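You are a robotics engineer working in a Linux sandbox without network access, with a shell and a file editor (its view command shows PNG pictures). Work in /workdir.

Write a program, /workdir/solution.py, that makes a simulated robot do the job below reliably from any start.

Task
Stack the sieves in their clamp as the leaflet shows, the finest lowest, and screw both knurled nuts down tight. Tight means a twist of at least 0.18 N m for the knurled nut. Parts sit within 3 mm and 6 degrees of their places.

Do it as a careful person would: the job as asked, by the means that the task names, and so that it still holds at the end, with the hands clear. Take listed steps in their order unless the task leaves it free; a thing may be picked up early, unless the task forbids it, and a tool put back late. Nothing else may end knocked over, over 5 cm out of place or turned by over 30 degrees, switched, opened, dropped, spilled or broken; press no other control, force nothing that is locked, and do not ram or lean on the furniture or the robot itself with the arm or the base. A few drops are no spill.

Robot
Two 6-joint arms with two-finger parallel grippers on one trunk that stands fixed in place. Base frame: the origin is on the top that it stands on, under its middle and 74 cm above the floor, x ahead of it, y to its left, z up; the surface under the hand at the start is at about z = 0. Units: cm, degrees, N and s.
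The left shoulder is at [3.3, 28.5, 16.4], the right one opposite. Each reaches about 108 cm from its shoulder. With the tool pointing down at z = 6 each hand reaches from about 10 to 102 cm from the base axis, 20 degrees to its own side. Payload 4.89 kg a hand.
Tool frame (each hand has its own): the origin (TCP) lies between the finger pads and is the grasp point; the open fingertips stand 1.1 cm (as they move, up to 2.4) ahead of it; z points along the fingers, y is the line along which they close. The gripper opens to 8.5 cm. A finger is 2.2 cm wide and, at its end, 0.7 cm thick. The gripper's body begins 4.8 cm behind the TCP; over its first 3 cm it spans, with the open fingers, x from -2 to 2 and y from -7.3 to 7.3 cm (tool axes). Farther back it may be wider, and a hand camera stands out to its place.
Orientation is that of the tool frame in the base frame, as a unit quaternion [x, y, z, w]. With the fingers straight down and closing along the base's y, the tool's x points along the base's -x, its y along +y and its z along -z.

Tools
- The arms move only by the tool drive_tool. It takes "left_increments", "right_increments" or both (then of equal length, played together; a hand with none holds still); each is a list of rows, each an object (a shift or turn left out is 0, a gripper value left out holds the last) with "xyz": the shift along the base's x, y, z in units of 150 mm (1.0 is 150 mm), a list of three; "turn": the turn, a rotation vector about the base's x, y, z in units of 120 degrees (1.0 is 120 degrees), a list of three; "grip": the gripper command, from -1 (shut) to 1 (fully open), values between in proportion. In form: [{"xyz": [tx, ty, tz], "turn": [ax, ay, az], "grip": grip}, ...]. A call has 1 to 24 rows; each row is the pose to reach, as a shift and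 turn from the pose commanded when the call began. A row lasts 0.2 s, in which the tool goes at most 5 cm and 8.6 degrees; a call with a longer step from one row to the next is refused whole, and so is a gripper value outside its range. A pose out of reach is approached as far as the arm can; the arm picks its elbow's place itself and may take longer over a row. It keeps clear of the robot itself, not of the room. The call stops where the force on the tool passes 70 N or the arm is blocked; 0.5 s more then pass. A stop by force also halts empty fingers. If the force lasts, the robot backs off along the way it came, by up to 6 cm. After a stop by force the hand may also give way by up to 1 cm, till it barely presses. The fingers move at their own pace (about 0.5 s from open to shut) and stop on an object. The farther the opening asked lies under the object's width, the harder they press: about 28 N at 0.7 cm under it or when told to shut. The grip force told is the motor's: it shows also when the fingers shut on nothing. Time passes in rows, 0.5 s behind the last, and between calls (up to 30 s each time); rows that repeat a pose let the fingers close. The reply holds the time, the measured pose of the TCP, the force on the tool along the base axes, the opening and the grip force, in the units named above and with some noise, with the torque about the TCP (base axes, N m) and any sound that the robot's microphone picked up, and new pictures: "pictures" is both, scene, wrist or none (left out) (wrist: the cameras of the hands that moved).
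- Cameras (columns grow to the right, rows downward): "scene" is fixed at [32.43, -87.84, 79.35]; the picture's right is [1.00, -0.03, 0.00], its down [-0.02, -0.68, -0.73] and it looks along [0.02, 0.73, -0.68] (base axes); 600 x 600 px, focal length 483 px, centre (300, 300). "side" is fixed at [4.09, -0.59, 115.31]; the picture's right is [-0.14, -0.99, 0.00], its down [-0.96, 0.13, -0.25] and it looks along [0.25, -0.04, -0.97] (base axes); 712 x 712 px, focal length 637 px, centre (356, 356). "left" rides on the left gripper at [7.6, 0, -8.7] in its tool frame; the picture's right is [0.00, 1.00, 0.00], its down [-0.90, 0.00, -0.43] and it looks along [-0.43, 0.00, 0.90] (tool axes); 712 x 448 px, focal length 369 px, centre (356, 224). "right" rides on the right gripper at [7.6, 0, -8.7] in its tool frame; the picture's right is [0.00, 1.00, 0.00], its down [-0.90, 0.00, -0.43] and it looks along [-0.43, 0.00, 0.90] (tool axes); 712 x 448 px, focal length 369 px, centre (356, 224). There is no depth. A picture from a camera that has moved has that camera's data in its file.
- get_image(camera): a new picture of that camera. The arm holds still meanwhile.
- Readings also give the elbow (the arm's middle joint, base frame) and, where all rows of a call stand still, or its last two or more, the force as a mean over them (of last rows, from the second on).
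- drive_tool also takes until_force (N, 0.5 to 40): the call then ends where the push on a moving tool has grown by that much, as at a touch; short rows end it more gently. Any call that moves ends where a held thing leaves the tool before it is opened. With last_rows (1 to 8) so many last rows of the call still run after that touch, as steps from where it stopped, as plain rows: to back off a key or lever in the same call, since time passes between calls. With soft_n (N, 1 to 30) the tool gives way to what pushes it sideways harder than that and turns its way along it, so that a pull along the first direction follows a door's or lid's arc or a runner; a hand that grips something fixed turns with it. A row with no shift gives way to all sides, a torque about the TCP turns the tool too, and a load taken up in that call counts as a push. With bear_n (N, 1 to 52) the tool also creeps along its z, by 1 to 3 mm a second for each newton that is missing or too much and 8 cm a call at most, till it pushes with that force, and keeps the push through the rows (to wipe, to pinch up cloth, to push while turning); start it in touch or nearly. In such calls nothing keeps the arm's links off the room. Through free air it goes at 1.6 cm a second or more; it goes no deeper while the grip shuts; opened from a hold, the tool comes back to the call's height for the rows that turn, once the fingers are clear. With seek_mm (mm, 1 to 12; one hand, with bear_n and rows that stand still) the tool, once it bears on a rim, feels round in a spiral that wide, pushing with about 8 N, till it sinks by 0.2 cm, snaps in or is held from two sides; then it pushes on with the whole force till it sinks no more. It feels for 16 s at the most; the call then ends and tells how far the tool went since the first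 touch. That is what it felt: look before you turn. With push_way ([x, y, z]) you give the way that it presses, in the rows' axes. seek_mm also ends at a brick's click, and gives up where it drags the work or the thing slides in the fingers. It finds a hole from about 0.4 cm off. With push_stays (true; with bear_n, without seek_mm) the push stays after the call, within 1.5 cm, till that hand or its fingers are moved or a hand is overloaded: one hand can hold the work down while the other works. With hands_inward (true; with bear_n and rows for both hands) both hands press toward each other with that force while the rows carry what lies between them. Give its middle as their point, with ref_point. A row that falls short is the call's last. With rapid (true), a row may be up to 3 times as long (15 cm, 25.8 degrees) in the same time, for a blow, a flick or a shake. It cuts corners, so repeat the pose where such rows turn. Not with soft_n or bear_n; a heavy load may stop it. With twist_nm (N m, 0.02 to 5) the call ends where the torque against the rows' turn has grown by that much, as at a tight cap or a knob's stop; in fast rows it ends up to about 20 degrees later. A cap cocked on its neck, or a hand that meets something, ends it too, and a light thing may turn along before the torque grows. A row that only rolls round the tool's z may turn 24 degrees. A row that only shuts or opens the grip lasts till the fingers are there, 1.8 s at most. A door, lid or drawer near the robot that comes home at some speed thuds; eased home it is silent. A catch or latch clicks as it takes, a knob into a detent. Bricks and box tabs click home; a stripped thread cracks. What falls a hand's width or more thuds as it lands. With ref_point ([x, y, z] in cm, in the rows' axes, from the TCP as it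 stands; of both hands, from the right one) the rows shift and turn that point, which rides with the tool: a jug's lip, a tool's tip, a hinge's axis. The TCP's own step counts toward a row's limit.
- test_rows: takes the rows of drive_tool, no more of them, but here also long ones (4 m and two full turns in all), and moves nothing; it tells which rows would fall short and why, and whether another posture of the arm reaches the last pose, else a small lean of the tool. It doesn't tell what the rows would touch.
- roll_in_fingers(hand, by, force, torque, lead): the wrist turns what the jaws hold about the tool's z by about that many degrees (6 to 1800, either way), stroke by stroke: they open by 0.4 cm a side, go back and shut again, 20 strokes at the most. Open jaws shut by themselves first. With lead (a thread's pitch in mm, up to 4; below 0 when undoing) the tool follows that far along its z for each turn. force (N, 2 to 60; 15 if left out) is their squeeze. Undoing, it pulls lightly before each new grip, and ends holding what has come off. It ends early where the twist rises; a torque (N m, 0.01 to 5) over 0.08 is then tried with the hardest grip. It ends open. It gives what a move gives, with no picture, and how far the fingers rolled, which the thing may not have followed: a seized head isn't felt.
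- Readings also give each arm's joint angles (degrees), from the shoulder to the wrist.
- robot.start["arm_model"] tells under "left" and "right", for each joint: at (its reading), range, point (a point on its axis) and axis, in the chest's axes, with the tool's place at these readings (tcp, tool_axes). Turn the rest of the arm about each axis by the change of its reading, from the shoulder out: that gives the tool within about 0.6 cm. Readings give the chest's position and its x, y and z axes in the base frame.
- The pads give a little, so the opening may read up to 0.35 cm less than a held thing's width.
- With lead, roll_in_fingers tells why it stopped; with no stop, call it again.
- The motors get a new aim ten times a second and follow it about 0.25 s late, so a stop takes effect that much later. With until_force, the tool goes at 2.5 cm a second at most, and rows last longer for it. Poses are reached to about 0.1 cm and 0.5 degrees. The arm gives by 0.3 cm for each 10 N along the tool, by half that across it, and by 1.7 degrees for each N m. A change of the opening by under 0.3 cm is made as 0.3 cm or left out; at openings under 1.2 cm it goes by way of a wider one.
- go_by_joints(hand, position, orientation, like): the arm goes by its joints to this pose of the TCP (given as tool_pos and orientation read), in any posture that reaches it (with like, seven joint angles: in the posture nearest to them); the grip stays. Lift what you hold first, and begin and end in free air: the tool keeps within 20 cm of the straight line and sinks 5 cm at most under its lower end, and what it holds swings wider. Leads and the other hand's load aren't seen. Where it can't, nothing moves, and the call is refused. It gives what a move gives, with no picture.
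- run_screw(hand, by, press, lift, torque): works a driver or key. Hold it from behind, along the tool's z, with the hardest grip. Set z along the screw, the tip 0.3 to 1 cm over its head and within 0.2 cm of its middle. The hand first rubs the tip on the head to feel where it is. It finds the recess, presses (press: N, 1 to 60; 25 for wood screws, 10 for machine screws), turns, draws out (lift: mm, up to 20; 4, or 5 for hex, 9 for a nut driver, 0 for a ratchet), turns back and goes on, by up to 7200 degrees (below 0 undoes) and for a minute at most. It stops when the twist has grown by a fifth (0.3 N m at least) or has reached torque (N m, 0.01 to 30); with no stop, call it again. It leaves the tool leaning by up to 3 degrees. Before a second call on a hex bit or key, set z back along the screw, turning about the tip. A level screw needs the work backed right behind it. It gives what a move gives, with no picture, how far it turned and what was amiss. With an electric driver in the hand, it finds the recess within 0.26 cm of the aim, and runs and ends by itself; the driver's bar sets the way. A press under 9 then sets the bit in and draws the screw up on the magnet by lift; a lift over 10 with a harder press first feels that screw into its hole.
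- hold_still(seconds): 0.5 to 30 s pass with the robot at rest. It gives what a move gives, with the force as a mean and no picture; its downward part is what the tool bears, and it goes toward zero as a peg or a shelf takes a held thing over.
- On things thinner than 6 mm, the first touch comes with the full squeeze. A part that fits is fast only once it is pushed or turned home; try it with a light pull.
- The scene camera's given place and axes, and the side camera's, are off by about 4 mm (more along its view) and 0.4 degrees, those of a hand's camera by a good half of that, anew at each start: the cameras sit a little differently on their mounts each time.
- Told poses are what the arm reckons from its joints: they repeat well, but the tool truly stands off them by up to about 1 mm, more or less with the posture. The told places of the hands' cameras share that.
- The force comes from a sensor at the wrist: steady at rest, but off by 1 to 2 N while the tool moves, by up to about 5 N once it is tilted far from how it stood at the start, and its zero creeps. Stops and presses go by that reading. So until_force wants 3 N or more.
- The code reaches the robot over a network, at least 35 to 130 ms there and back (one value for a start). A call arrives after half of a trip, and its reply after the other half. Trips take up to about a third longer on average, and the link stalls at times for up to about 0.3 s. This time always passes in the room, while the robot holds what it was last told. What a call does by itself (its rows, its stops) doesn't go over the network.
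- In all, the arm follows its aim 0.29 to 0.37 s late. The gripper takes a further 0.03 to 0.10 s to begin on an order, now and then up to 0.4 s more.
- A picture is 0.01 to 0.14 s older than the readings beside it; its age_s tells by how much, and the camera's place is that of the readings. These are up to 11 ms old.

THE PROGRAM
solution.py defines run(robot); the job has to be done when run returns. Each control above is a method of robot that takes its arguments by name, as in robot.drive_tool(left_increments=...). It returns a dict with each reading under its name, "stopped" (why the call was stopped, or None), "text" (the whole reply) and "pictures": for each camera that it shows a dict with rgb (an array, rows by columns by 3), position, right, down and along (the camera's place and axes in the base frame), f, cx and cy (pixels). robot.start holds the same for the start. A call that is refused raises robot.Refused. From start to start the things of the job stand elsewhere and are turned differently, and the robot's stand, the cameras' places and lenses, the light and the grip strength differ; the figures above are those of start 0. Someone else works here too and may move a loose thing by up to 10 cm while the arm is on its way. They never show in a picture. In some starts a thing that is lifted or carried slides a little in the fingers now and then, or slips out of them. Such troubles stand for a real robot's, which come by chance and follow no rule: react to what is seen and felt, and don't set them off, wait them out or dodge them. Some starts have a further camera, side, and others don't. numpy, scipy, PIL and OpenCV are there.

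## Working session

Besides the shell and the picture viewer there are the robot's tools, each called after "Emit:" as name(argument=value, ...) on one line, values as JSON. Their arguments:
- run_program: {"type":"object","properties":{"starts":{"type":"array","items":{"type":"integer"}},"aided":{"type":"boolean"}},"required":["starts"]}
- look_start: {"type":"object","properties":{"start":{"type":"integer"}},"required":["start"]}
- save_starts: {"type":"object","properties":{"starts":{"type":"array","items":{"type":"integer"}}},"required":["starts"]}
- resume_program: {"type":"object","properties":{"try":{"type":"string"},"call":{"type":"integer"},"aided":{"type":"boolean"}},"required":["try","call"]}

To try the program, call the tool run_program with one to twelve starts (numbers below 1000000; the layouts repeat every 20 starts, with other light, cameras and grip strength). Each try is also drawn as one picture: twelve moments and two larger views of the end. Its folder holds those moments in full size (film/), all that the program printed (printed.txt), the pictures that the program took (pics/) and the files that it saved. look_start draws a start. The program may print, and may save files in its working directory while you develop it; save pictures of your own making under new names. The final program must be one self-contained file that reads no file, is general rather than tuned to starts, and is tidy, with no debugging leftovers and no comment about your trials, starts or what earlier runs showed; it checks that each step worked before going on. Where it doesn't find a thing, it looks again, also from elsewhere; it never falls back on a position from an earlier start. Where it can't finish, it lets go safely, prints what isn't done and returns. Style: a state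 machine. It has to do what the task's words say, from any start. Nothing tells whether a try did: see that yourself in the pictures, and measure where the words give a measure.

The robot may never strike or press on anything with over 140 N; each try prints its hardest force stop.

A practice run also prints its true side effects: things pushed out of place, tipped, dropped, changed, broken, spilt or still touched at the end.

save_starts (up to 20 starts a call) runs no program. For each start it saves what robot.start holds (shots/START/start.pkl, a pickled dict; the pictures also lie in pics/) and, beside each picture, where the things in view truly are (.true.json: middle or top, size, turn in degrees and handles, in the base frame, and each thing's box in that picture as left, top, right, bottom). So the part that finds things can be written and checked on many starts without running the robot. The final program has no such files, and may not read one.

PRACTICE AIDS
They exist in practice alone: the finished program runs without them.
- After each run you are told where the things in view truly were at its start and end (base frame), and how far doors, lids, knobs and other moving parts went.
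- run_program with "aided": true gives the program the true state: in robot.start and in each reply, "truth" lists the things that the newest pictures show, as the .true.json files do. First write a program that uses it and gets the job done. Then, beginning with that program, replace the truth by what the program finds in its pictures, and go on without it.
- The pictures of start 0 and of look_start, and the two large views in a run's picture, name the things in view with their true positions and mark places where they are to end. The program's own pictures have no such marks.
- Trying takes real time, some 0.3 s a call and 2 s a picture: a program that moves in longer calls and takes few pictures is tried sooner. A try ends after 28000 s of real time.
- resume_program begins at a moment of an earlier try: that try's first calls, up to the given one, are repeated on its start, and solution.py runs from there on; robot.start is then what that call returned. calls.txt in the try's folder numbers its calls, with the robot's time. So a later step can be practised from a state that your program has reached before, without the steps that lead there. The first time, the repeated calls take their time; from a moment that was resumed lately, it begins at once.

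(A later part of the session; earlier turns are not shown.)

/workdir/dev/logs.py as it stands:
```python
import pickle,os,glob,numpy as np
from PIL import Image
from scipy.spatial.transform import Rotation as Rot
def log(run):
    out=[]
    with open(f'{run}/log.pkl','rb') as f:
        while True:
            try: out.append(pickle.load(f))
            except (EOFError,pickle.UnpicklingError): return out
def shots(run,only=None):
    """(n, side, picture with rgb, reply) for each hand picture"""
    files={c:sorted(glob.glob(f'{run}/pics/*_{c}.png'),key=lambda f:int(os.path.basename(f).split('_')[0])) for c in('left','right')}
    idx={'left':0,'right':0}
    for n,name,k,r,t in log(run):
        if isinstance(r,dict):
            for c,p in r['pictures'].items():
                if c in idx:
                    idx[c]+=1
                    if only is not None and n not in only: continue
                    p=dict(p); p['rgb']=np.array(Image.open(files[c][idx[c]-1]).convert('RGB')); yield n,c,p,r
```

```bash
cd /workdir; cat src/e_arm.py src/f_scene.py
```

```text
# ---------------------------------------------------------------- moving one arm

MOST_CALLS = 900
ROWS = 22
TRAVEL_MARGIN = 1.5
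TRAVEL_HEIGHTS = (14.0, 30.0, 36.0)
HUBS = ((42.0, -26.0), (38.0, -45.0), (44.0, -8.0))  # of the right arm


class Link:
    """The robot and its latest readings."""

    def __init__(self, robot):
        self.robot, self.readings, self.calls = robot, robot.start, 0

    def call(self, name, **arguments):
        self.calls += 1
        if self.calls == MOST_CALLS:
            raise Stuck("the job takes too many moves")
        try:
            reply = getattr(self.robot, name)(**arguments)
        except self.robot.Refused as why:
            raise Setback(f"{name} was refused: {why}") from None
        if "time_s" in reply:
            self.readings = reply
        return reply


class Arm:
    def __init__(self, link, side):
        self.link, self.side = link, side
        self.other = None
        self.load = None
        self.camera = NOMINAL

    def reading(self, name):
        return self.link.readings[f"{self.side}_{name}"]

    def frame(self):
        return np.array(self.reading("tool_pos")), Rotation.from_quat(self.reading("orientation")).as_matrix()

    def pose(self):
        point, axes = self.frame()
        heading = bearing(axes[:, 1]) - 90
        return pose(point, heading, np.degrees(np.arctan2(dot(axes[:, 2], unit(heading)), -axes[2, 2])))

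    def tool(self):
        """The hand and its load as balls."""
        balls = hand_balls(np.clip(self.reading("grip_width"), 0, OPEN))
        return balls if self.load is None else np.vstack([balls, self.load.balls()])

    def body(self, at=None):
        """The whole arm as balls in the base frame."""
        at = (self.pose() if at is None else at)[None]
        _, inner, outer = arm_chain(self.side, at)
        tool = self.tool()
        balls = np.concatenate([inner, outer, carried(tool[tool[:, 3] > 0.8], at)], 1)[0]
        return balls[np.isfinite(balls).all(1)]

    def rows(self, poses, opening=None):
        point, axes = self.frame()
        grip = {} if opening is None else {"grip": grip_value(opening)}
        turns = Rotation.from_matrix(tool_axes(poses) @ axes.T).as_rotvec(degrees=True)
        return {f"{self.side}_increments": [{"xyz": ((p[:3] - point) / 15).tolist(), "turn": (turn / 120).tolist(), **grip}
                                            for p, turn in zip(poses, turns)]}

    def reaches(self, way, opening=None):
        """Whether the robot itself expects to get through these waypoints."""
        poses = sampled(unwound([self.pose(), *way]), 30, 60)
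        return "fall short" not in self.link.call("test_rows", **self.rows(poses, opening))["text"]

    def play(self, poses, opening=None, pictures="none", **options):
        """Drive through the poses, a row each, until a call is stopped."""
        chunks = np.array_split(poses, -(-len(poses) // ROWS))
        for chunk in chunks:
            reply = self.link.call("drive_tool", **self.rows(chunk, opening), **options,
                                   pictures=pictures if chunk is chunks[-1] else "none")
            if reply["stopped"]:
                break
        return reply

    def follow(self, way, opening=None, look=False, stride=4.5):
        """Go through free air along the waypoints; with look, return the view from the last one."""
        way = unwound([self.pose(), *way])
        poses = [p for a, b in zip(way, way[1:]) for p in (*sampled([a, b], stride), b)]
        reply = self.play(np.array(poses + poses[-1:] * look), opening, "wrist" if look else "none")
        if reply["stopped"]:
            raise Setback(f"the {self.side} arm was stopped: {reply['stopped']}")
        miss = near_heading(self.pose(), way[-1]) - way[-1]
        if norm(miss[:3]) > 0.5 or norm(miss[3:]) > 2.5:
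            raise Setback(f"the {self.side} hand fell short of its pose")
        return self.view(reply) if look else None

    def feel(self, way, stride, force=4.0, look=False):
        """Creep along the waypoints till the hand touches something: whether it did, and the view."""
        poses = sampled(unwound([self.pose(), *way]), stride, 3.0)
        reply = self.play(np.vstack([poses] + [poses[-1]] * 2 * look), pictures="wrist" if look else "none", until_force=force)
        return bool(reply["stopped"]), self.view(reply) if look and not reply["stopped"] else None

    def grip(self, opening, look=False):
        rows = [{"grip": grip_value(opening)}] * 2
        reply = self.link.call("drive_tool", **{f"{self.side}_increments": rows}, pictures="wrist" if look else "none")
        return self.view(reply) if look else None

    def seek(self, force, reach_mm):
        """Bear down and feel round for a hole."""
        self.link.call("drive_tool", **{f"{self.side}_increments": [{"xyz": [0, 0, 0]}] * 2},
                       bear_n=force, seek_mm=reach_mm, pictures="none")

    def holds(self):
        return self.load is not None and abs(self.reading("grip_width") - SHAPES[self.load.part.kind].width + 0.08) < 0.4

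    def view(self, reply):
        return View(reply["pictures"][self.side], self.camera, *self.frame(), self.reading("grip_width"))

    def route(self, goal, prisms, tool):
        """The shortest free way to a pose out of a few plain ones, or None."""
        start, other = self.pose(), self.other.body()
        ways = []
        for turn in (0, -360, 360):
            end = near_heading(goal, start) + [0, 0, 0, turn, 0]
            if abs(end[3] - start[3]) > 350:
                continue
            ways.append([start, end])
            for height in (max(start[2], end[2]), *TRAVEL_HEIGHTS):
                up, over = (raised(p, max(height - p[2], 0)) for p in (start, end))
                ways.append([up, over, end])
                for (x, y), share in itertools.product(HUBS, (0.5, 0, 1)):
                    hub = pose((x, y * MIRROR[self.side], max(up[2], over[2])), start[3] + share * (end[3] - start[3]))
                    ways.append([up, hub, over, end])
        for way in sorted(ways, key=lambda way: len(sampled([start] + way))):
            poses = sampled(way)
            near_end = np.minimum(*(norm(poses[:, :2] - p[:2]) for p in (start, goal))) < 3
            rising = clearance(self.side, sampled([start, way[0]]), tool, FAR_AWAY, other, 0) > -2
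            if rising.all() and (clearance(self.side, poses, tool, prisms, other, np.where(near_end, 0.1, TRAVEL_MARGIN)) > -0.1).all():
                legs = [(a, b) for a, b in zip([start] + way, way) if norm(b - a) > 1e-6]
                return [p for a, b in legs for p in [(a + b) / 2] * int(abs(b[3] - a[3]) > 170) + [b]] or [way[-1]]
        return None


def grip_value(opening):
    return float(np.clip(2 * opening / OPEN - 1, -1, 1))


def near_heading(p, other):
    """The same pose, its heading within half a turn of the other's."""
    return pose(p[:3], other[3] + wrap(p[3] - other[3]), p[4])


def unwound(way):
    """The waypoints, each reached from the one before by the shorter turn."""
    return list(itertools.accumulate(way, lambda before, p: near_heading(p, before)))


# ---------------------------------------------------------------- what is known of the table

SEATS = {**{kind: FLOOR + PITCH * i for i, kind in enumerate(STACK)},  # heights of the undersides
         "bar": SHOULDER, "washer": SHOULDER + 1.4, "nut": SHOULDER + 2.4}
NUT_START = 23.6  # where a nut meets the thread
CLOSE = 32.0  # from nearer than this a label can be read


@dataclass(eq=False)
class Part:
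    kind: str
    origin: np.ndarray  # the middle of its underside
    angle: float = None  # the bearing of a sieve's label or of the bar's length
    merit: float = 0.0
    blank: list = field(default_factory=list)  # the sides from which a sieve showed no label
    set_aside: int = 0

    def prism(self):
        shape = SHAPES[self.kind]
        if self.kind == "bar":
            return prism(self.origin, shape.height, half=(BAR_HALF, shape.radius), angle=self.angle)
        return prism(self.origin, shape.height, shape.radius)

    def likely_angle(self):
        """The known angle; for a label not yet seen, the unseen side that is most towards the robot."""
        if self.angle is not None:
            return self.angle
        sides = 180 + np.array([0.0, 40, -40, 80, -80, 120, -120, 180])
        return next((a for a in sides if all(abs(wrap(a - seen)) > 60 for seen in self.blank)), sides[0])

    def covers(self, point):
        return prism_gap(np.array([[*at_height(point, 0.3), 0]]), [self.prism()]) < 0.6


@dataclass
class Hold:
    """How a part sits in the fingers: its origin and axes in the tool frame, its angle from its own x."""
    part: Part
    offset: np.ndarray
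    axes: np.ndarray
    angle: float = None
    found: float = 0.0

    @property
    def tilt(self):
        return np.degrees(np.arctan2(self.axes[2, 0], -self.axes[2, 2]))

    def hand_pose(self, origin, heading):
        """The pose that has the part standing level at this place."""
        hand = pose(origin, heading, self.tilt)
        hand[:3] -= tool_axes(hand) @ self.offset
        return hand

    def balls(self):
        shape = SHAPES[self.part.kind]
        if self.part.kind == "bar":
            spots = np.linspace(-7.3, 7.3, 9)[:, None] * unit(0.0)
        else:
            spots = max(shape.radius - 1.3, 0) * unit(np.arange(0.0, 360, 45))
        size = min(shape.radius, 1.35)
        return np.column_stack([self.offset + (spots + size * UP) @ self.axes.T, np.full(len(spots), size)])

    def corners(self, view):
        """Points round the part, in the base frame."""
        shape = SHAPES[self.part.kind]
        plan = (shape.radius + 0.15) * unit(np.arange(0.0, 360, 20))
        plan[:, 0] += np.sign(plan[:, 0]) * (BAR_HALF - 0.5) * (self.part.kind == "bar")
        return view.tcp + (self.offset + np.vstack([plan, plan + shape.height * UP]) @ self.axes.T) @ view.tool.T


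def things_in(view, kinds, low, high):
    """The parts of these kinds that a view shows on a patch of the table."""
    plan, robot = Plan(view, low, high), arm_foot("left") + arm_foot("right") + CAMERA_STAND[:1]
    parts = [Part(kind, fit.origin, fit.angle if kind in ("bar", "clamp") else None, merit)
             for kind in kinds for fit, merit in sightings(view, plan, kind)
             if prism_gap(np.array([[*fit.origin, 0]]), robot) > 0.8]
    return sorted(parts, key=lambda part: -part.merit)


def without_rivals(parts):
    """Of parts that claim the same place, the likeliest."""
    kept = []
    for part in sorted(parts, key=lambda part: -part.merit):
        if not any(other.covers(part.origin) or part.covers(other.origin) for other in kept):
            kept.append(part)
    return kept


class Scene:
    def __init__(self):
        self.clamp = None
        self.leaflet = [prism((66, 0), 27, half=(14, 45))]
        self.loose = []
        self.placed = []  # pairs of kind and place along the clamp
        self.mirages = []  # where a close look did not bear out a far one

    def to_do(self):
        return STEPS[len(self.placed):]

    def missing(self):
        """The kinds of which fewer are known than are needed."""
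        known = [part.kind for part in self.loose]
        return [kind for kind in dict.fromkeys(self.to_do()) if known.count(kind) < self.to_do().count(kind)]

    def free_places(self, kind):
        places = (SPAN, -SPAN) if kind in ("washer", "nut") else (0.0,)
        return [x for x in places if (kind, x) not in self.placed]

    def seat(self, kind, x, z=None):
        return self.clamp.origin + self.clamp.axes @ [x, 0, SEATS[kind] if z is None else z]

    def front(self):
        """The bearing of the clamp's long side that faces the robot."""
        return 180 + wrap(self.clamp.angle - 90, 180)

    def stack_top(self):
        stacked = [kind for kind, _ in self.placed if kind in STACK]
        return SEATS[stacked[-1]] + SHAPES[stacked[-1]].height if stacked else 0.0

    def barred(self):
        return len(self.placed) > len(STACK)

    # obstacles

    def fixtures(self, arm):
        return CAMERA_STAND + arm_foot(arm.other.side) + self.leaflet

    def posts(self):
        return [prism(self.seat("bar", x), top, radius) for x in (SPAN, -SPAN)
                for top, radius in ((SHOULDER, POST), (STUD_TOP, STUD))]

    def on_table(self, without=None):
        centre, angle = self.clamp.origin, self.clamp.angle
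        prisms = [prism(centre, BASE_TOP, half=BASE_HALF, angle=angle), prism(centre, max(self.stack_top(), RING_TOP), RING)]
        prisms += [prism(centre, STUD_TOP + 0.7, 1.5, (SPAN, 0), angle, SHOULDER)] * self.barred()
        return prisms + self.posts() + [part.prism() for part in self.loose if part is not without]

    def for_travel(self, arm):
        """Loose parts may have been moved, so all the table counts as taken up to their height."""
        prisms = self.fixtures(arm) + [prism((30, -5), CUP.height, half=(40, 70))]
        if self.clamp is not None:
            prisms += [prism(self.clamp.origin, STUD_TOP + 0.7, 1.5 if self.barred() else POST, (SPAN, 0), self.clamp.angle),
                       prism(self.clamp.origin, self.stack_top(), CUP.radius)]
        return prisms

    # learning from views

    def believable(self, part):
        on_leaflet = prism_gap(np.array([[*part.origin, 0]]), self.leaflet[:1]) < 0
        in_stack = self.placed and norm((part.origin - self.clamp.origin)[:2]) < RING
        mirage = part.merit < 0.65 and any(norm(part.origin - spot) < 1.5 for spot in self.mirages)
        return not (on_leaflet or in_stack or mirage)

    def take_stock(self, sighted):
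        """Rebuild the list of loose parts from what several far views showed."""
        merged = []
        for part in sorted(filter(self.believable, sighted), key=lambda part: -part.merit):
            same = next((p for p in merged if p.kind == part.kind and norm(p.origin - part.origin) < 1.5), None)
            if same is None:
                merged.append(Part(part.kind, part.origin, part.angle, part.merit))
            else:
                same.merit += part.merit / 2
        clamp = max((p for p in merged if p.kind == "clamp"), key=lambda p: p.merit, default=None)
        if clamp is not None:
            self.clamp = Fit(clamp.origin, level_axes(wrap(clamp.angle + 90, 180) - 90))
        self.loose = []
        for part in without_rivals([p for p in merged if p.kind != "clamp"]):
            if part.kind in self.missing():
                self.loose.append(part)

    def update(self, view, centre, reach):
        """Correct the loose parts round a place from a view; returns those that it shows."""
        low, high = np.maximum(centre[:2] - reach, BENCH[0]), np.minimum(centre[:2] + reach, BENCH[1])
        news = without_rivals(filter(self.believable, things_in(view, dict.fromkeys(self.to_do()), low, high)))
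        pairs = [(norm(new.origin - old.origin), new, old) for new in news for old in self.loose if new.kind == old.kind]
        seen = []
        for gap, new, old in sorted(pairs, key=lambda pair: pair[0]):
            if old not in seen and new in news and (gap < 1.5 or (new.merit > 0.45 and gap < 16)):
                if gap > 1.0:
                    old.angle, old.blank = None, []
                old.origin, old.angle = new.origin, new.angle if new.kind == "bar" else old.angle
                seen.append(old)
                news.remove(new)
        for new in news:
            if new.merit > 0.5 and new.kind in self.missing():
                self.loose.append(new)
                seen.append(new)
        for part in seen:
            if part.kind in SIEVES and norm(view.eye - part.origin) < CLOSE:
                label = label_bearing(view, part.origin, np.eye(3))
                part.angle = part.angle if label is None else label
                part.blank += [bearing(view.eye - part.origin)] * (label is None)
        return seen

    def refit_clamp(self, view, load=None):
        """Measure the clamp afresh; returns how far it stood from where it was thought to be."""
        def outline(eye):
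            return clamp_outline(eye, self.stack_top(), self.barred())

        mask = view.hiding(load.corners(view)) if load else None
        level = level_axes(self.clamp.angle)
        before = self.seat("bar", 0)
        for reach, step, turns in ((0.6, 0.15, (-1.5, 0, 1.5)), (11.0, 0.3, np.arange(-21.0, 22, 3))):
            origin, axes = best_shift(view, outline, at_height(before, 0), level, grid(reach, step), turns, mask)
            fit = refine(view, outline, origin, axes, (0.5, 0.5, 0, 0.2, 0.2, 3), (5, 3, 2, 1.5), mask)
            if fit.found > 0.55 and fit.in_view > 0.15:
                self.clamp = fit
                return norm(self.seat("bar", 0) - before)
        raise Setback("the clamp does not show where it should")

    def stud(self, view, x, load):
        """The tip of a stud, measured on the stud itself."""
        low = SEATS["nut"] if ("washer", x) in self.placed else SEATS["washer"]
        guess = at_height(self.seat("bar", x, STUD_TOP), 0)
        fit = refine(view, lambda eye: stud_outline(eye, 0, low), guess, np.eye(3), (0.08, 0.08, 0, 0, 0, 0),
                     (3, 2, 1.5), view.hiding(load.corners(view)))
        return fit.origin if fit.found > 0.6 and fit.in_view > 0.5 else guess
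```

```bash
cd /workdir; cat src/g_plan.py
```

```text
# ---------------------------------------------------------------- choosing a move

HOVER = 5.0  # over the grasp
ENTRY = 26.6  # a part's underside as it passes over the studs
GRASP_MARGIN = 0.35
TILTS = (0, 15, -15, 25, -25, 35, -35, 45, -45)
COMPASS = np.arange(0.0, 360, 5)


def parked(arm):
    return pose((46, -55 * MIRROR[arm.side], 37), 0)


@dataclass
class Move:
    """One arm takes a part, to a place in the clamp or, without one, to a better spot on the table."""
    arm: Arm
    part: Part
    pick: np.ndarray
    place: float = None
    heading: float = None
    cost: float = 0.0


def pick_poses(part, headings, tilt):
    shape, lean = SHAPES[part.kind], np.sin(np.radians(tilt))
    tips = part.origin + 0.9 * lean * unit(headings) + (shape.pinch + 0.85 * abs(lean)) * UP
    poses = np.column_stack([tips, headings, np.full(len(headings), float(tilt))])
    poses[:, :3] -= tip_lead(shape.width) * tool_axes(poses)[..., 2]
    return poses


def hold_from(part, pick):
    tool, angle = tool_axes(pick), part.angle
    return Hold(part, (part.origin - pick[:3]) @ tool, tool.T @ level_axes(pick[3]), None if angle is None else angle - pick[3])


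class Planner:
    def __init__(self, scene, arms):
        self.scene, self.arms = scene, arms
        self.ruled_out = []  # pairs of arm and pose that proved out of its reach

    def room(self, arm, poses, tool, prisms, margin=GRASP_MARGIN):
        room = clearance(arm.side, poses, tool, prisms, arm.other.body(parked(arm.other)), margin)
        for p in (p for who, p in self.ruled_out if who is arm):
            room[(norm(poses[:, :3] - p[:3]) < 1.5) & (abs(wrap(poses[:, 3] - p[3])) < 18) & (abs(poses[:, 4] - p[4]) < 5)] = -1
        return room

    def table_cost(self, arm, part, poses):
        """The cost of going down to each pose on the table and up again; infinite where there is no room."""
        scene, hand = self.scene, hand_balls(SHAPES[part.kind].opening)
        prisms = scene.fixtures(arm) + scene.on_table(part)
        room = np.minimum(self.room(arm, poses, hand, prisms), self.room(arm, raised(poses, 2.5), hand, prisms))
        above = self.room(arm, raised(poses, HOVER), hand, scene.for_travel(arm), 0.3)
        return np.where(np.minimum(room, above) > 0, 1.5 - np.minimum(room, 1.5), np.inf) + self.roll_cost(arm, poses)

    def clamp_cost(self, arm, hold, x, headings):
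        """The cost of setting a held part in its place with each heading."""
        scene, kind = self.scene, hold.part.kind
        poses = np.array([hold.hand_pose(scene.seat(kind, x), heading) for heading in headings])
        prisms = scene.fixtures(arm) + (scene.posts() if kind in STACK else [])
        room = np.minimum.reduce([self.room(arm, raised(poses, dz), hand_balls(SHAPES[kind].opening), prisms)
                                  for dz in np.linspace(0, ENTRY - SEATS[kind], 3)])
        cost = np.where(room > 0, 2 * (1.3 - np.minimum(room, 1.3)), np.inf)
        return cost + self.roll_cost(arm, poses) * (8 if kind == "nut" else 1)

    @staticmethod
    def roll_cost(arm, poses):
        return np.nan_to_num(arm_chain(arm.side, poses)[0][:, 5] / 180) ** 2

    def pick_cost(self, arm, part, poses):
        here = arm.pose()
        cost = self.table_cost(arm, part, poses) + norm(poses[:, :2] - parked(arm)[:2]) / 40
        cost += abs(wrap(poses[:, 3] - here[3])) / (60 if norm(here[:2] - part.origin[:2]) < 4 else 400)
        if part.kind in SIEVES:
            askew = abs(wrap(poses[:, 3] + 180 - part.likely_angle()))
            cost += np.clip(askew - 50, 0, 30) / (4 if part.angle is None else 40)
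        return cost

    def place_headings(self, kind):
        return self.scene.clamp.angle + (np.array([0.0, 180]) if kind == "bar" else COMPASS)

    def direct(self, arm, part, x):
        """The best way for an arm to take a part straight to a place in the clamp."""
        headings = self.place_headings(part.kind)
        if part.kind in SIEVES:
            grips = headings + part.likely_angle() - self.scene.front()
        else:
            grips = headings - headings[0] + (part.angle or 0.0)
        picks = pick_poses(part, grips, 0)
        cost = self.pick_cost(arm, part, picks)[:, None] + self.clamp_cost(arm, hold_from(part, picks[0]), x, headings)
        if part.kind in SIEVES:
            cost[~np.eye(len(cost), dtype=bool)] = np.inf
        i, j = np.unravel_index(cost.argmin(), cost.shape)
        return Move(arm, part, picks[i], x, headings[j], cost[i, j] + norm(self.scene.seat("bar", x)[:2] - parked(arm)[:2]) / 40)

    def awkward(self, arm, part, tilt):
        """The best way for an arm to pick a part up at all."""
        picks = pick_poses(part, part.angle + np.array([0.0, 180]) if part.kind == "bar" else COMPASS, tilt)
        cost = self.table_cost(arm, part, picks) + abs(tilt) / 25 + norm(picks[:, :2] - parked(arm)[:2]) / 40
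        here = arm.pose()
        if norm(here[:2] - part.origin[:2]) < 4:
            cost += (abs(wrap(picks[:, 3] - here[3])) + abs(tilt - here[4])) / 40
        return Move(arm, part, picks[cost.argmin()], cost=cost.min())

    def next_move(self):
        kind = self.scene.to_do()[0]
        pairs = list(itertools.product(self.arms, [part for part in self.scene.loose if part.kind == kind]))
        moves = [self.direct(arm, part, x) for arm, part in pairs for x in self.scene.free_places(kind)]
        if not any(np.isfinite(move.cost) for move in moves):
            moves = [self.awkward(arm, part, tilt) for arm, part in pairs for tilt in TILTS]
        best = min(moves, key=lambda move: move.cost)
        if not np.isfinite(best.cost):
            raise Setback(f"the {kind} lies out of reach")
        return best

    def spot(self, arm):
        """A pose that sets the held part down in the open, turned as it is wanted in the clamp."""
        scene, hold = self.scene, arm.load
        part = hold.part
        spots = np.array([(x, y, 0.0) for x in np.arange(26, 49, 2) for y in np.arange(-48, 49, 2)])
        size = BAR_HALF if part.kind == "bar" else SHAPES[part.kind].radius
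        balls = np.pad(spots + UP / 2, ((0, 0), (0, 1)), constant_values=size)[:, None]
        free = np.minimum(prism_gap(balls, scene.on_table(part) + scene.leaflet), prism_gap(balls, scene.posts()) + size - 9)
        home = (38, -22 * MIRROR[arm.side] * (part.set_aside % 2 == 0))
        order = np.argsort(norm(spots[:, :2] - home) / 8 - np.minimum(free, 3.5))
        headings = arm.pose()[3] + COMPASS
        wanted = scene.clamp.angle if part.kind == "bar" else scene.front()
        for origin in spots[order][free[order] > 0.8][:12]:
            poses = np.array([hold.hand_pose(origin, heading) for heading in headings])
            cost = self.table_cost(arm, part, poses)
            if hold.angle is None:
                cost += abs(wrap(headings - headings[0])) / 60
            else:
                cost += abs(wrap(headings + hold.angle - wanted, 180 if part.kind == "bar" else 360)) / 60
            if np.isfinite(cost.min()):
                return poses[cost.argmin()]
        raise Setback("no free spot is left on the table")
```

```bash
cd /workdir; cat src/h_job.py
```

```text
# ---------------------------------------------------------------- the job

MOST_SETBACKS, MOST_LOOKS = 12, 9  # for one step; before one grasp
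OVERVIEW = (("right", 38, -40), ("left", 38, 26), ("left", 40, 4), ("right", 40, -18))
FURTHER_VIEWS = (("right", 30, -18), ("right", 32, -56), ("right", 47, -36), ("left", 30, 14), ("left", 34, 48), ("left", 47, 20))


class Job:
    """A state machine: each state is a method that returns the next one."""

    def __init__(self, robot):
        self.link = Link(robot)
        self.arms = {side: Arm(self.link, side) for side in MIRROR}
        self.arms["left"].other, self.arms["right"].other = self.arms["right"], self.arms["left"]
        self.scene = Scene()
        self.planner = Planner(self.scene, list(self.arms.values()))
        self.move = self.view = None
        self.setbacks = self.looks = 0

    def run(self):
        state = self.rise
        while state:
            try:
                state = state()
            except Setback as why:
                print(f"setback: {why}")
                self.setbacks += 1
                if self.setbacks > MOST_SETBACKS:
                    raise Stuck(why) from None
                state = self.recover

    # moving about

    def travel(self, arm, goal, opening=None, look=False, onward=None):
        """Go to a pose, provided that the hand can also go onward from it."""
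        onward = goal if onward is None else onward
        way = arm.route(goal, self.scene.for_travel(arm), arm.tool() if opening is None else hand_balls(opening))
        if way is None or not arm.reaches([*way, onward], opening):
            self.planner.ruled_out.append((arm, onward))
            raise Setback(f"the {arm.side} arm has no free way")
        return arm.follow(way, opening, look)

    def park(self, arm):
        if norm(arm.pose()[:3] - parked(arm)[:3]) > 2:
            self.travel(arm, parked(arm), None if arm.load else OPEN)

    def overview(self, side, x, y):
        """A view straight down from high up; an arm's first one also shows how its camera sits."""
        arm = self.arms[side]
        if norm(arm.other.pose()[:2] - (x, y)) < 32:
            self.park(arm.other)
        view = self.travel(arm, pose((x, y, 37), 0, -25), OPEN, look=True)
        if arm.camera is NOMINAL:
            picture = self.link.readings["pictures"][side]
            camera, matched = fitted_camera(picture, view.table_colour())
            if matched < 0.6:
                raise Setback(f"the {side} camera does not show its fingers")
            arm.camera = camera
        return arm.view(self.link.readings)

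    # states: finding the parts

    def rise(self):
        for arm in self.arms.values():
            here = arm.pose()
            arm.follow([raised(here, max(37 - here[2], 0))], OPEN)
        return self.survey

    def survey(self):
        """Look the table over, from further places too while something is missing."""
        scene, views, sighted = self.scene, [], []
        kinds = list(dict.fromkeys(scene.to_do())) + ["clamp"] * (not scene.placed)
        for place in OVERVIEW + FURTHER_VIEWS:
            if len(views) >= len(OVERVIEW) and scene.clamp is not None and not scene.missing():
                break
            views.append(self.overview(*place))
            sighted += things_in(views[-1], kinds, *BENCH)
            if len(views) == len(OVERVIEW):
                scene.leaflet = leaflet_prisms(views)
            if len(views) >= len(OVERVIEW):
                scene.take_stock(sighted)
        if scene.clamp is None:
            raise Stuck("the clamp is not standing anywhere in view")
        return self.approach

    def search(self):
        """Look round the place where the part was, from higher up."""
        arm, part = self.move.arm, self.move.part
        here = arm.pose()
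        for height in (17, 30):
            view = arm.follow([raised(here, max(height - here[2], 0))], look=True)
            if part in self.scene.update(view, part.origin, 16):
                return self.approach
        self.scene.mirages.append(part.origin)
        return self.survey

    def approach(self):
        """Hover over the next part till a fresh look agrees with the plan."""
        scene = self.scene
        if scene.to_do()[0] not in [part.kind for part in scene.loose]:
            scene.loose = []
            raise Setback(f"no {scene.to_do()[0]} is in view")
        self.looks += 1
        if self.looks > MOST_LOOKS:
            raise Setback(f"the {scene.to_do()[0]} does not stay where it is seen")
        move = self.move = self.planner.next_move()
        self.park(move.arm.other)
        before = move.part.origin
        view = self.travel(move.arm, raised(move.pick, HOVER), SHAPES[move.part.kind].opening, True, move.pick)
        if move.part not in scene.update(view, before, 12):
            return self.search
        self.move = self.planner.next_move()
        change = near_heading(self.move.pick, move.pick) - move.pick
        same = self.move.arm is move.arm and norm(change[:3]) < 0.6 and norm(change[3:]) < 11
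        unread = move.part.kind in SIEVES and move.part.angle is None and self.move.place is not None
        return self.grasp if same and not (unread and len(move.part.blank) < 5) else self.approach

    # states: taking a part

    def grasp(self):
        arm, part, pick = self.move.arm, self.move.part, self.move.pick
        shape, outline = SHAPES[part.kind], OUTLINES[part.kind]
        touched, view = arm.feel([raised(pick, HOVER - 0.5), pick], 0.5, 5.0, look=True)
        fit = None if touched else fit_on_table(view, outline, part.origin, pick[3], 0.45)
        if touched or fit.found < 0.45 or norm(fit.origin - part.origin) > 0.35:
            arm.follow([raised(arm.pose(), pick[2] + HOVER - arm.pose()[2])])
            return self.approach
        pick = pick + [*(fit.origin - part.origin), 0, 0]
        arm.follow([pick])
        part.origin = fit.origin
        view = arm.grip(shape.width - 1.0, look=True)
        fit = refine(view, outline, part.origin, level_axes(pick[3]), (0.2, 0.2, 0, 0, 0, 0.3 * (part.kind == "bar")), (3, 2, 1.5))
        arm.load = Hold(part, (fit.origin - view.tcp) @ view.tool, view.tool.T @ fit.axes,
                        None if part.angle is None else part.angle - pick[3], fit.found)
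        if not arm.holds():
            raise Setback(f"the fingers missed the {part.kind}")
        self.read_label(arm, view)
        self.scene.loose.remove(part)
        self.looks = 0
        arm.follow([raised(pick, HOVER)])
        return self.set_aside if self.move.place is None else self.carry

    def read_label(self, arm, view):
        hold = arm.load
        if hold.part.kind in SIEVES:
            label = label_bearing(view, view.tcp + view.tool @ hold.offset, view.tool @ hold.axes)
            hold.angle = hold.angle if label is None else label

    def check_hold(self, arm, view):
        """Measure the part in the fingers again; returns whether it has slid."""
        hold = arm.load
        if not arm.holds():
            raise Setback(f"the {hold.part.kind} slipped out of the fingers")
        outline, origin, axes = OUTLINES[hold.part.kind], view.tcp + view.tool @ hold.offset, view.tool @ hold.axes
        fit = refine(view, outline, origin, axes, (0.1, 0.1, 0, 0, 0, 0), (3, 2, 1.5))
        slid = norm(fit.origin - origin) > 0.08 or fit.found < hold.found - 0.3
        if slid:
            shifts = grid(1.2, 0.1) @ np.array([axes[:, 0], axes[:, 2], axes[:, 1]])
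            starts = [best_shift(view, outline, origin, axes @ Rotation.from_euler("y", pitch, degrees=True).as_matrix(), shifts)
                      for pitch in (0, -8, 8, -16, 16)]
            fit = max((refine(view, outline, *start, (0.2, 0.05, 0.5, 0, 3, 0)) for start in starts), key=lambda f: f.found)
            hold.axes, hold.found = view.tool.T @ fit.axes, fit.found
        hold.offset = (fit.origin - view.tcp) @ view.tool
        return slid

    def set_aside(self):
        """Stand the held part on a free spot, from where it can be taken squarely."""
        arm = self.move.arm
        goal = self.planner.spot(arm)
        hold, part = arm.load, arm.load.part
        origin = goal[:3] + tool_axes(goal) @ hold.offset
        self.check_hold(arm, self.travel(arm, raised(goal, HOVER), look=True, onward=goal))
        goal = hold.hand_pose(origin, goal[3])
        arm.follow([raised(goal, HOVER), raised(goal, 3.2)])
        arm.feel([raised(goal, -0.4)], 0.25)
        arm.grip(SHAPES[part.kind].opening)
        arm.load = None
        part.origin, part.angle, part.blank = origin, None if hold.angle is None else hold.angle + goal[3], []
        part.set_aside += 1
        self.scene.loose.append(part)
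        arm.follow([raised(goal, HOVER)])
        if part.set_aside > 5:
            raise Setback(f"the {part.kind} cannot be taken as it is needed")
        return self.approach

    # states: fitting a part

    def place_heading(self):
        """The heading that has a sieve's label facing the front."""
        hold = self.move.arm.load
        if hold.part.kind in SIEVES and hold.angle is not None:
            return self.scene.front() - hold.angle
        if hold.part.kind == "bar":
            return self.move.heading + wrap(self.scene.clamp.angle - self.move.heading, 180)
        return self.move.heading

    def over_seat(self, z):
        move = self.move
        return move.arm.load.hand_pose(self.scene.seat(move.part.kind, move.place, z), self.place_heading())

    def carry(self):
        """Bring the part over the clamp and measure both; the bar waits to one side, to leave the studs in view."""
        arm, kind = self.move.arm, self.move.part.kind
        for _ in range(3):
            goal = self.over_seat(ENTRY)
            goal[:3] += 4.0 * unit(goal[3] + 90) * (kind == "bar")
            view = self.travel(arm, goal, look=True, onward=self.over_seat(SEATS[kind]))
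            self.check_hold(arm, view)
            if self.scene.refit_clamp(view, arm.load) < 0.7:
                cost = self.planner.clamp_cost(arm, arm.load, self.move.place, [self.place_heading()])
                if not np.isfinite(cost[0]) or abs(arm.load.tilt) > (2.5 if kind == "nut" else 12):
                    return self.set_aside
                self.view = view
                return self.lower if kind in STACK else self.thread
        raise Setback("the clamp does not stay where it is seen")

    def lower(self):
        """Go down between the posts and seat the part on the stack."""
        arm, kind = self.move.arm, self.move.part.kind
        view = arm.follow([self.over_seat(ENTRY), self.over_seat(SEATS[kind] + 2.0)], look=True)
        self.check_hold(arm, view)
        self.scene.refit_clamp(view, arm.load)
        self.settle(self.over_seat(SEATS[kind]), 1.6)
        return self.release

    def thread(self):
        """Pass the part's hole, or the bar's two, over the stud."""
        arm, kind = self.move.arm, self.move.part.kind
        tip = self.scene.seat(kind, 0, STUD_TOP) if kind == "bar" else self.scene.stud(self.view, self.move.place, arm.load)
        low = NUT_START if kind == "nut" else SEATS[kind]
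        goal = arm.load.hand_pose(at_height(tip, low), self.place_heading())
        arm.follow([raised(goal, ENTRY - low), raised(goal, STUD_TOP + 0.7 - low)])
        self.settle(goal, STUD_TOP + 0.6 - low)
        return self.screw if kind == "nut" else self.release

    def settle(self, goal, lead_in):
        """Lower the part by feel till it is home."""
        arm = self.move.arm
        arm.feel([raised(goal, lead_in), raised(goal, -0.5)], 0.2)
        if arm.holds() and arm.pose()[2] > goal[2] + 0.3:
            arm.seek(8, 4)
            arm.feel([raised(arm.pose(), goal[2] - 0.5 - arm.pose()[2])], 0.2)
        if not arm.holds():
            raise Setback(f"the {self.move.part.kind} slipped out of the fingers")
        if arm.pose()[2] > goal[2] + 0.3:
            raise Setback(f"the {self.move.part.kind} does not go home")

    def screw(self):
        arm = self.move.arm
        for _ in range(5):
            reply = self.link.call("roll_in_fingers", hand=arm.side, by=1800, lead=THREAD, torque=TWIST)
            if reply["stopped"]:
                break
        else:
            arm.load = None
            raise Setback("the nut does not get tight")
        return self.release

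    def release(self):
        """Let go, and see that the part sits in its place."""
        arm, kind, x = self.move.arm, self.move.part.kind, self.move.place
        arm.grip(SHAPES[kind].opening)
        arm.load = None
        view = arm.follow([raised(arm.pose(), 3.5)], look=True)
        seat, axes = self.scene.seat(kind, x), level_axes(self.scene.clamp.angle)
        fit = refine(view, OUTLINES[kind], *best_shift(view, OUTLINES[kind], seat, axes, grid(0.45, 0.15)), (0.3, 0.3, 0.3, 3, 3, 1))
        self.check = (fit.origin - seat, np.degrees(np.arccos(fit.axes[2, 2])), fit.found)
        self.scene.placed.append((kind, x))
        self.setbacks = 0
        here = arm.pose()
        arm.follow([raised(here, max(ENTRY + 2.6 - here[2], 0))])
        return self.approach if self.scene.to_do() else self.finish

    def recover(self):
        """Back out of whatever went wrong and take the step up again."""
        self.looks = 0
        for arm in self.arms.values():
            if arm.load and not arm.holds():
                arm.grip(SHAPES[arm.load.part.kind].opening)
                arm.load = None
            here = arm.pose()
            arm.follow([raised(here, max(ENTRY + 3.8 - here[2], 0))])
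        if any(arm.load for arm in self.arms.values()):
            return self.set_aside
        return self.survey if self.scene.clamp is None or self.scene.missing() else self.approach

    def finish(self):
        for arm in self.arms.values():
            self.park(arm)
        print("done: the sieves are stacked and both nuts are tight")


def run(robot):
    job = Job(robot)
    try:
        job.run()
    except Stuck as why:
        print(f"stopped: {why}; not done: {', '.join(job.scene.to_do())}")
```

```bash
cd /workdir; cat dev/harness.py dev/env.py
```

```text
# ================= development harness (not part of the final program)
import pickle as _pickle, time as _time, traceback as _tb
np.set_printoptions(precision=2,suppress=True,linewidth=200)
_R=[None]
class _Recorder:
    def __init__(s, robot, limit):
        s._r=robot; s._t0=_time.time(); s._limit=limit; s._hard=0; s._t=0
        s.Refused=robot.Refused; s.start=robot.start; s._n=0
        s._f=open('log.pkl','wb'); s._dump('start',{},robot.start); s._g=open('trace.txt','w'); s._s=open('states.pkl','wb')
    def _dump(s,name,k,r):
        if isinstance(r,dict):
            r=dict(r); r['pictures']={c:{a:b for a,b in p.items() if a!='rgb'} for c,p in (r.get('pictures') or {}).items()}
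        _pickle.dump((s._n,name,k,r,_time.time()-s._t0),s._f); s._f.flush()
    def note(s,*a):
        print(f'[{s._n} {s._t:.0f}s]',*a,file=s._g,flush=True)
    def __getattr__(s,name):
        f=getattr(s._r,name)
        def call(**k):
            if _time.time()-s._t0>s._limit or s._hard>5: raise SystemExit('guard')
            s._n+=1
            try: r=f(**k)
            except s._r.Refused as e:
                s._dump(name,k,'REFUSED '+str(e)); s.note('REFUSED',e); raise
            s._dump(name,k,r); s._t=r.get('time_s',s._t)
            if r.get('stopped') and 'as much as was asked' not in r['stopped']: s.note('   stop:',r['stopped'][:90])
            if name=='test_rows' and 'short' in r['text']: s.note('   test:',r['text'][:150])
            if r.get('stopped') and 'limit' in r['stopped']: s._hard+=1
            return r
        return call
def _plain(o):
    if isinstance(o,Arm): return dict(side=o.side,load=_plain(o.load),camera=_plain(o.camera))
    if isinstance(o,(list,tuple)): return [_plain(x) for x in o]
    if isinstance(o,(Part,Hold,Move,Fit,Scene,Camera)): return {k:_plain(v) for k,v in vars(o).items()}
    return o
def _trace(name):
    f=getattr(Job,name)
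    def g(self):
        R=_R[0]; m=self.move
        R.note(name.upper(),(self.scene.to_do() or ['-'])[0], '' if m is None or name not in('grasp',) else f'{m.arm.side} pick {m.pick} place {m.place} {m.heading} part {m.part.origin} {m.part.angle}')
        _pickle.dump((R._n,name,_plain(self.scene),_plain(m),{k:_plain(a) for k,a in self.arms.items()}),R._s); R._s.flush()
        try: return f(self)
        except Setback as e: R.note('SETBACK',e); raise
    setattr(Job,name,g)
if _QUICK:
    Job.screw=lambda self: self.release
for _n in _STATES:
    if hasattr(Job,_n): _trace(_n)
def _spy(cls,name,show):
    f=getattr(cls,name,None)
    if f is None: return
    def g(self,*a,**k):
        r=f(self,*a,**k)
        try: _R[0].note('   '+name,show(self,r,*a))
        except Exception as e: _R[0].note('   '+name,'spy failed',e)
        return r
    setattr(cls,name,g)
def _f(f): return f'{f.origin} a{f.angle:.1f} tilt{np.degrees(np.arccos(min(1,f.axes[2,2]))):.1f} v{f.in_view:.2f} f{f.found:.2f}'
_spy(Scene,'refit_clamp',lambda s,r,*a:f'{r:.2f} {_f(s.clamp)}')
_spy(Scene,'stud',lambda s,r,v,x,*a:f'{r-at_height(s.seat("bar",x,STUD_TOP),0)}')
_spy(Scene,'take_stock',lambda s,r,*a:f'missing {s.missing()} '+' '.join(f'{p.kind}:{p.merit:.2f}' for p in s.loose))
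_spy(Job,'check_hold',lambda s,r,arm,*a:f'{r} {arm.load.offset} tilt {arm.load.tilt:.1f} f{arm.load.found:.2f} a {arm.load.angle} w {arm.reading("grip_width")}')
_spy(Arm,'feel',lambda s,r,way,*a:f'{r[0]} dz {s.pose()[2]-way[-1][2]:.2f} F {s.reading("wrist_force")}')
_spy(Arm,'seek',lambda s,r,*a:[l for l in s.link.readings['text'].split(chr(10)) if 'went' in l])
_spy(Job,'release',lambda s,r,*a:s.check)
_run=run
def run(robot):
    rec=_R[0]=_Recorder(robot,_LIMIT)
    try: _run(rec)
    except SystemExit as e: print('EXIT',e)
    except Exception: print(_tb.format_exc()[-900:])
    print('real %d s, sim %d s, %d calls'%(_time.time()-rec._t0,rec._t,rec._n))
import sys,os,glob,time; sys.path[:0]=['/workdir','/workdir/dev']
from logs import *; from mont import mont; from truth import truth,start
for _f in sorted(glob.glob('/workdir/src/*.py')): exec(compile(open(_f).read(),_f,'exec'))
np.set_printoptions(precision=2,suppress=True,linewidth=170)
def mkview(c,p,r,mount=None):
    return View(p,mount or NOMINAL,np.array(r[c+'_tool_pos']),Rotation.from_quat(r[c+'_orientation']).as_matrix(),r[c+'_grip_width'])
def key(n):
    if n=='sieve clamp': return 'clamp'
    for k in SHAPES:
        if k in n.split(): return k
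def draw(view,items,box=None,zoom=3):
    im=view.rgb.astype(np.uint8); x0,y0,x1,y1=box or (0,0,712,448); x0=max(0,int(x0));y0=max(0,int(y0))
    im=cv2.resize(im[y0:int(y1),x0:int(x1)],None,fx=zoom,fy=zoom,interpolation=cv2.INTER_CUBIC)
    for shape,f in items:
        o=shape((view.eye-f.origin)@f.axes); _,px,n=projected(view,o,f.origin,f.axes)
        for q,k in zip(px,o[:,6]): cv2.circle(im,tuple(np.round((q+0.5-[x0,y0])*zoom-0.5).astype(int).tolist()),1,[(255,0,0),(0,255,255),(255,0,255),(0,255,0)][int(k)],-1)
    return im
DATA=sorted(glob.glob('/workdir/runs/00[78]_*'))
def dataset():
    """per run: list of (n,side,view,truth things)"""
    for run in DATA:
        S=list(shots(run)); M={}
        for c in('left','right'):
            n,cc,p,r=[x for x in S if x[1]==c and x[3][c+'_tool_pos'][0]<40 and x[0]>0][0]; M[c]=fitted_camera(p,mkview(c,p,r).table_colour())[0]
        yield run,[(n,c,mkview(c,p,r,M[c]),r['truth']) for n,c,p,r in S if n>0]
def origin_of(t): return at_height(t['centre'],t['foot_top_z'][0])


def states(run):
    out=[]
    with open(f'{run}/states.pkl','rb') as f:
        while True:
            try: out.append(pickle.load(f))
            except (EOFError,pickle.UnpicklingError): return out
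def _part(d): return Part(**{k:v for k,v in d.items() if k in Part.__dataclass_fields__})
def restore(run,n,name=None):
    """the job as it stood at the last state that began at or before call n"""
    S=[s for s in states(run) if s[0]<=n and name in (None,s[1])][-1]; L={x[0]:x[3] for x in log(run)}
    class R: start=[L[i] for i in range(S[0]+1) if isinstance(L[i],dict) and 'time_s' in L[i]][-1]
    job=Job(R); sc=job.scene
    for k,v in S[2].items(): setattr(sc,k,v)
    sc.clamp=Fit(**sc.clamp) if sc.clamp else None; sc.loose=[_part(d) for d in sc.loose]; sc.placed=[tuple(p) for p in sc.placed]
    for side,d in S[4].items():
        a=job.arms[side]; a.camera=Camera(**d['camera'])
        if d['load']: a.load=Hold(**{**d['load'],'part':_part(d['load']['part'])})
    if S[3]:
        m=dict(S[3]); m['arm']=job.arms[m['arm']['side']]; m['part']=m['arm'].load.part if m['arm'].load else next((p for p in sc.loose if norm(p.origin-m['part']['origin'])<1e-6),_part(m['part'])); job.move=Move(**m)
    return job
def view_at(run,n,job=None):
    (k,c,p,r),=list(shots(run,[n]))[:1]
    job=job or restore(run,n)
    return mkview(c,p,r,job.arms[c].camera)
def true_scene(s):
    T=truth(s); sc=Scene(); cl=[t for t in T if t['name']=='sieve clamp'][0]
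    sc.clamp=Fit(at_height(cl['centre'],0),level_axes(float(cl['yaw'])))
    sc.loose=[Part(key(t['name']),at_height(t['centre'],0),float(t['yaw']) if key(t['name'])=='bar' else t['yaw']-90. if key(t['name']) in SIEVES else None,1.0) for t in T if key(t['name']) not in (None,'clamp')]
    lf=[t for t in T if t['name']=='leaflet'][0]; a=lf['yaw']+90.; foot=at_height(lf['centre'],0)-unit(a)*LEAFLET_DEPTH/2
    steps=(0,1.2,2.4,4,6,9,12,15.3)
    sc.leaflet=[prism(foot+unit(a)*(p+LEAFLET_DEPTH)/2,0.8+1.73*q,0,((LEAFLET_DEPTH-p)/2,LEAFLET_HALF+0.7),a) for p,q in zip(steps,steps[1:])]
    return sc
```

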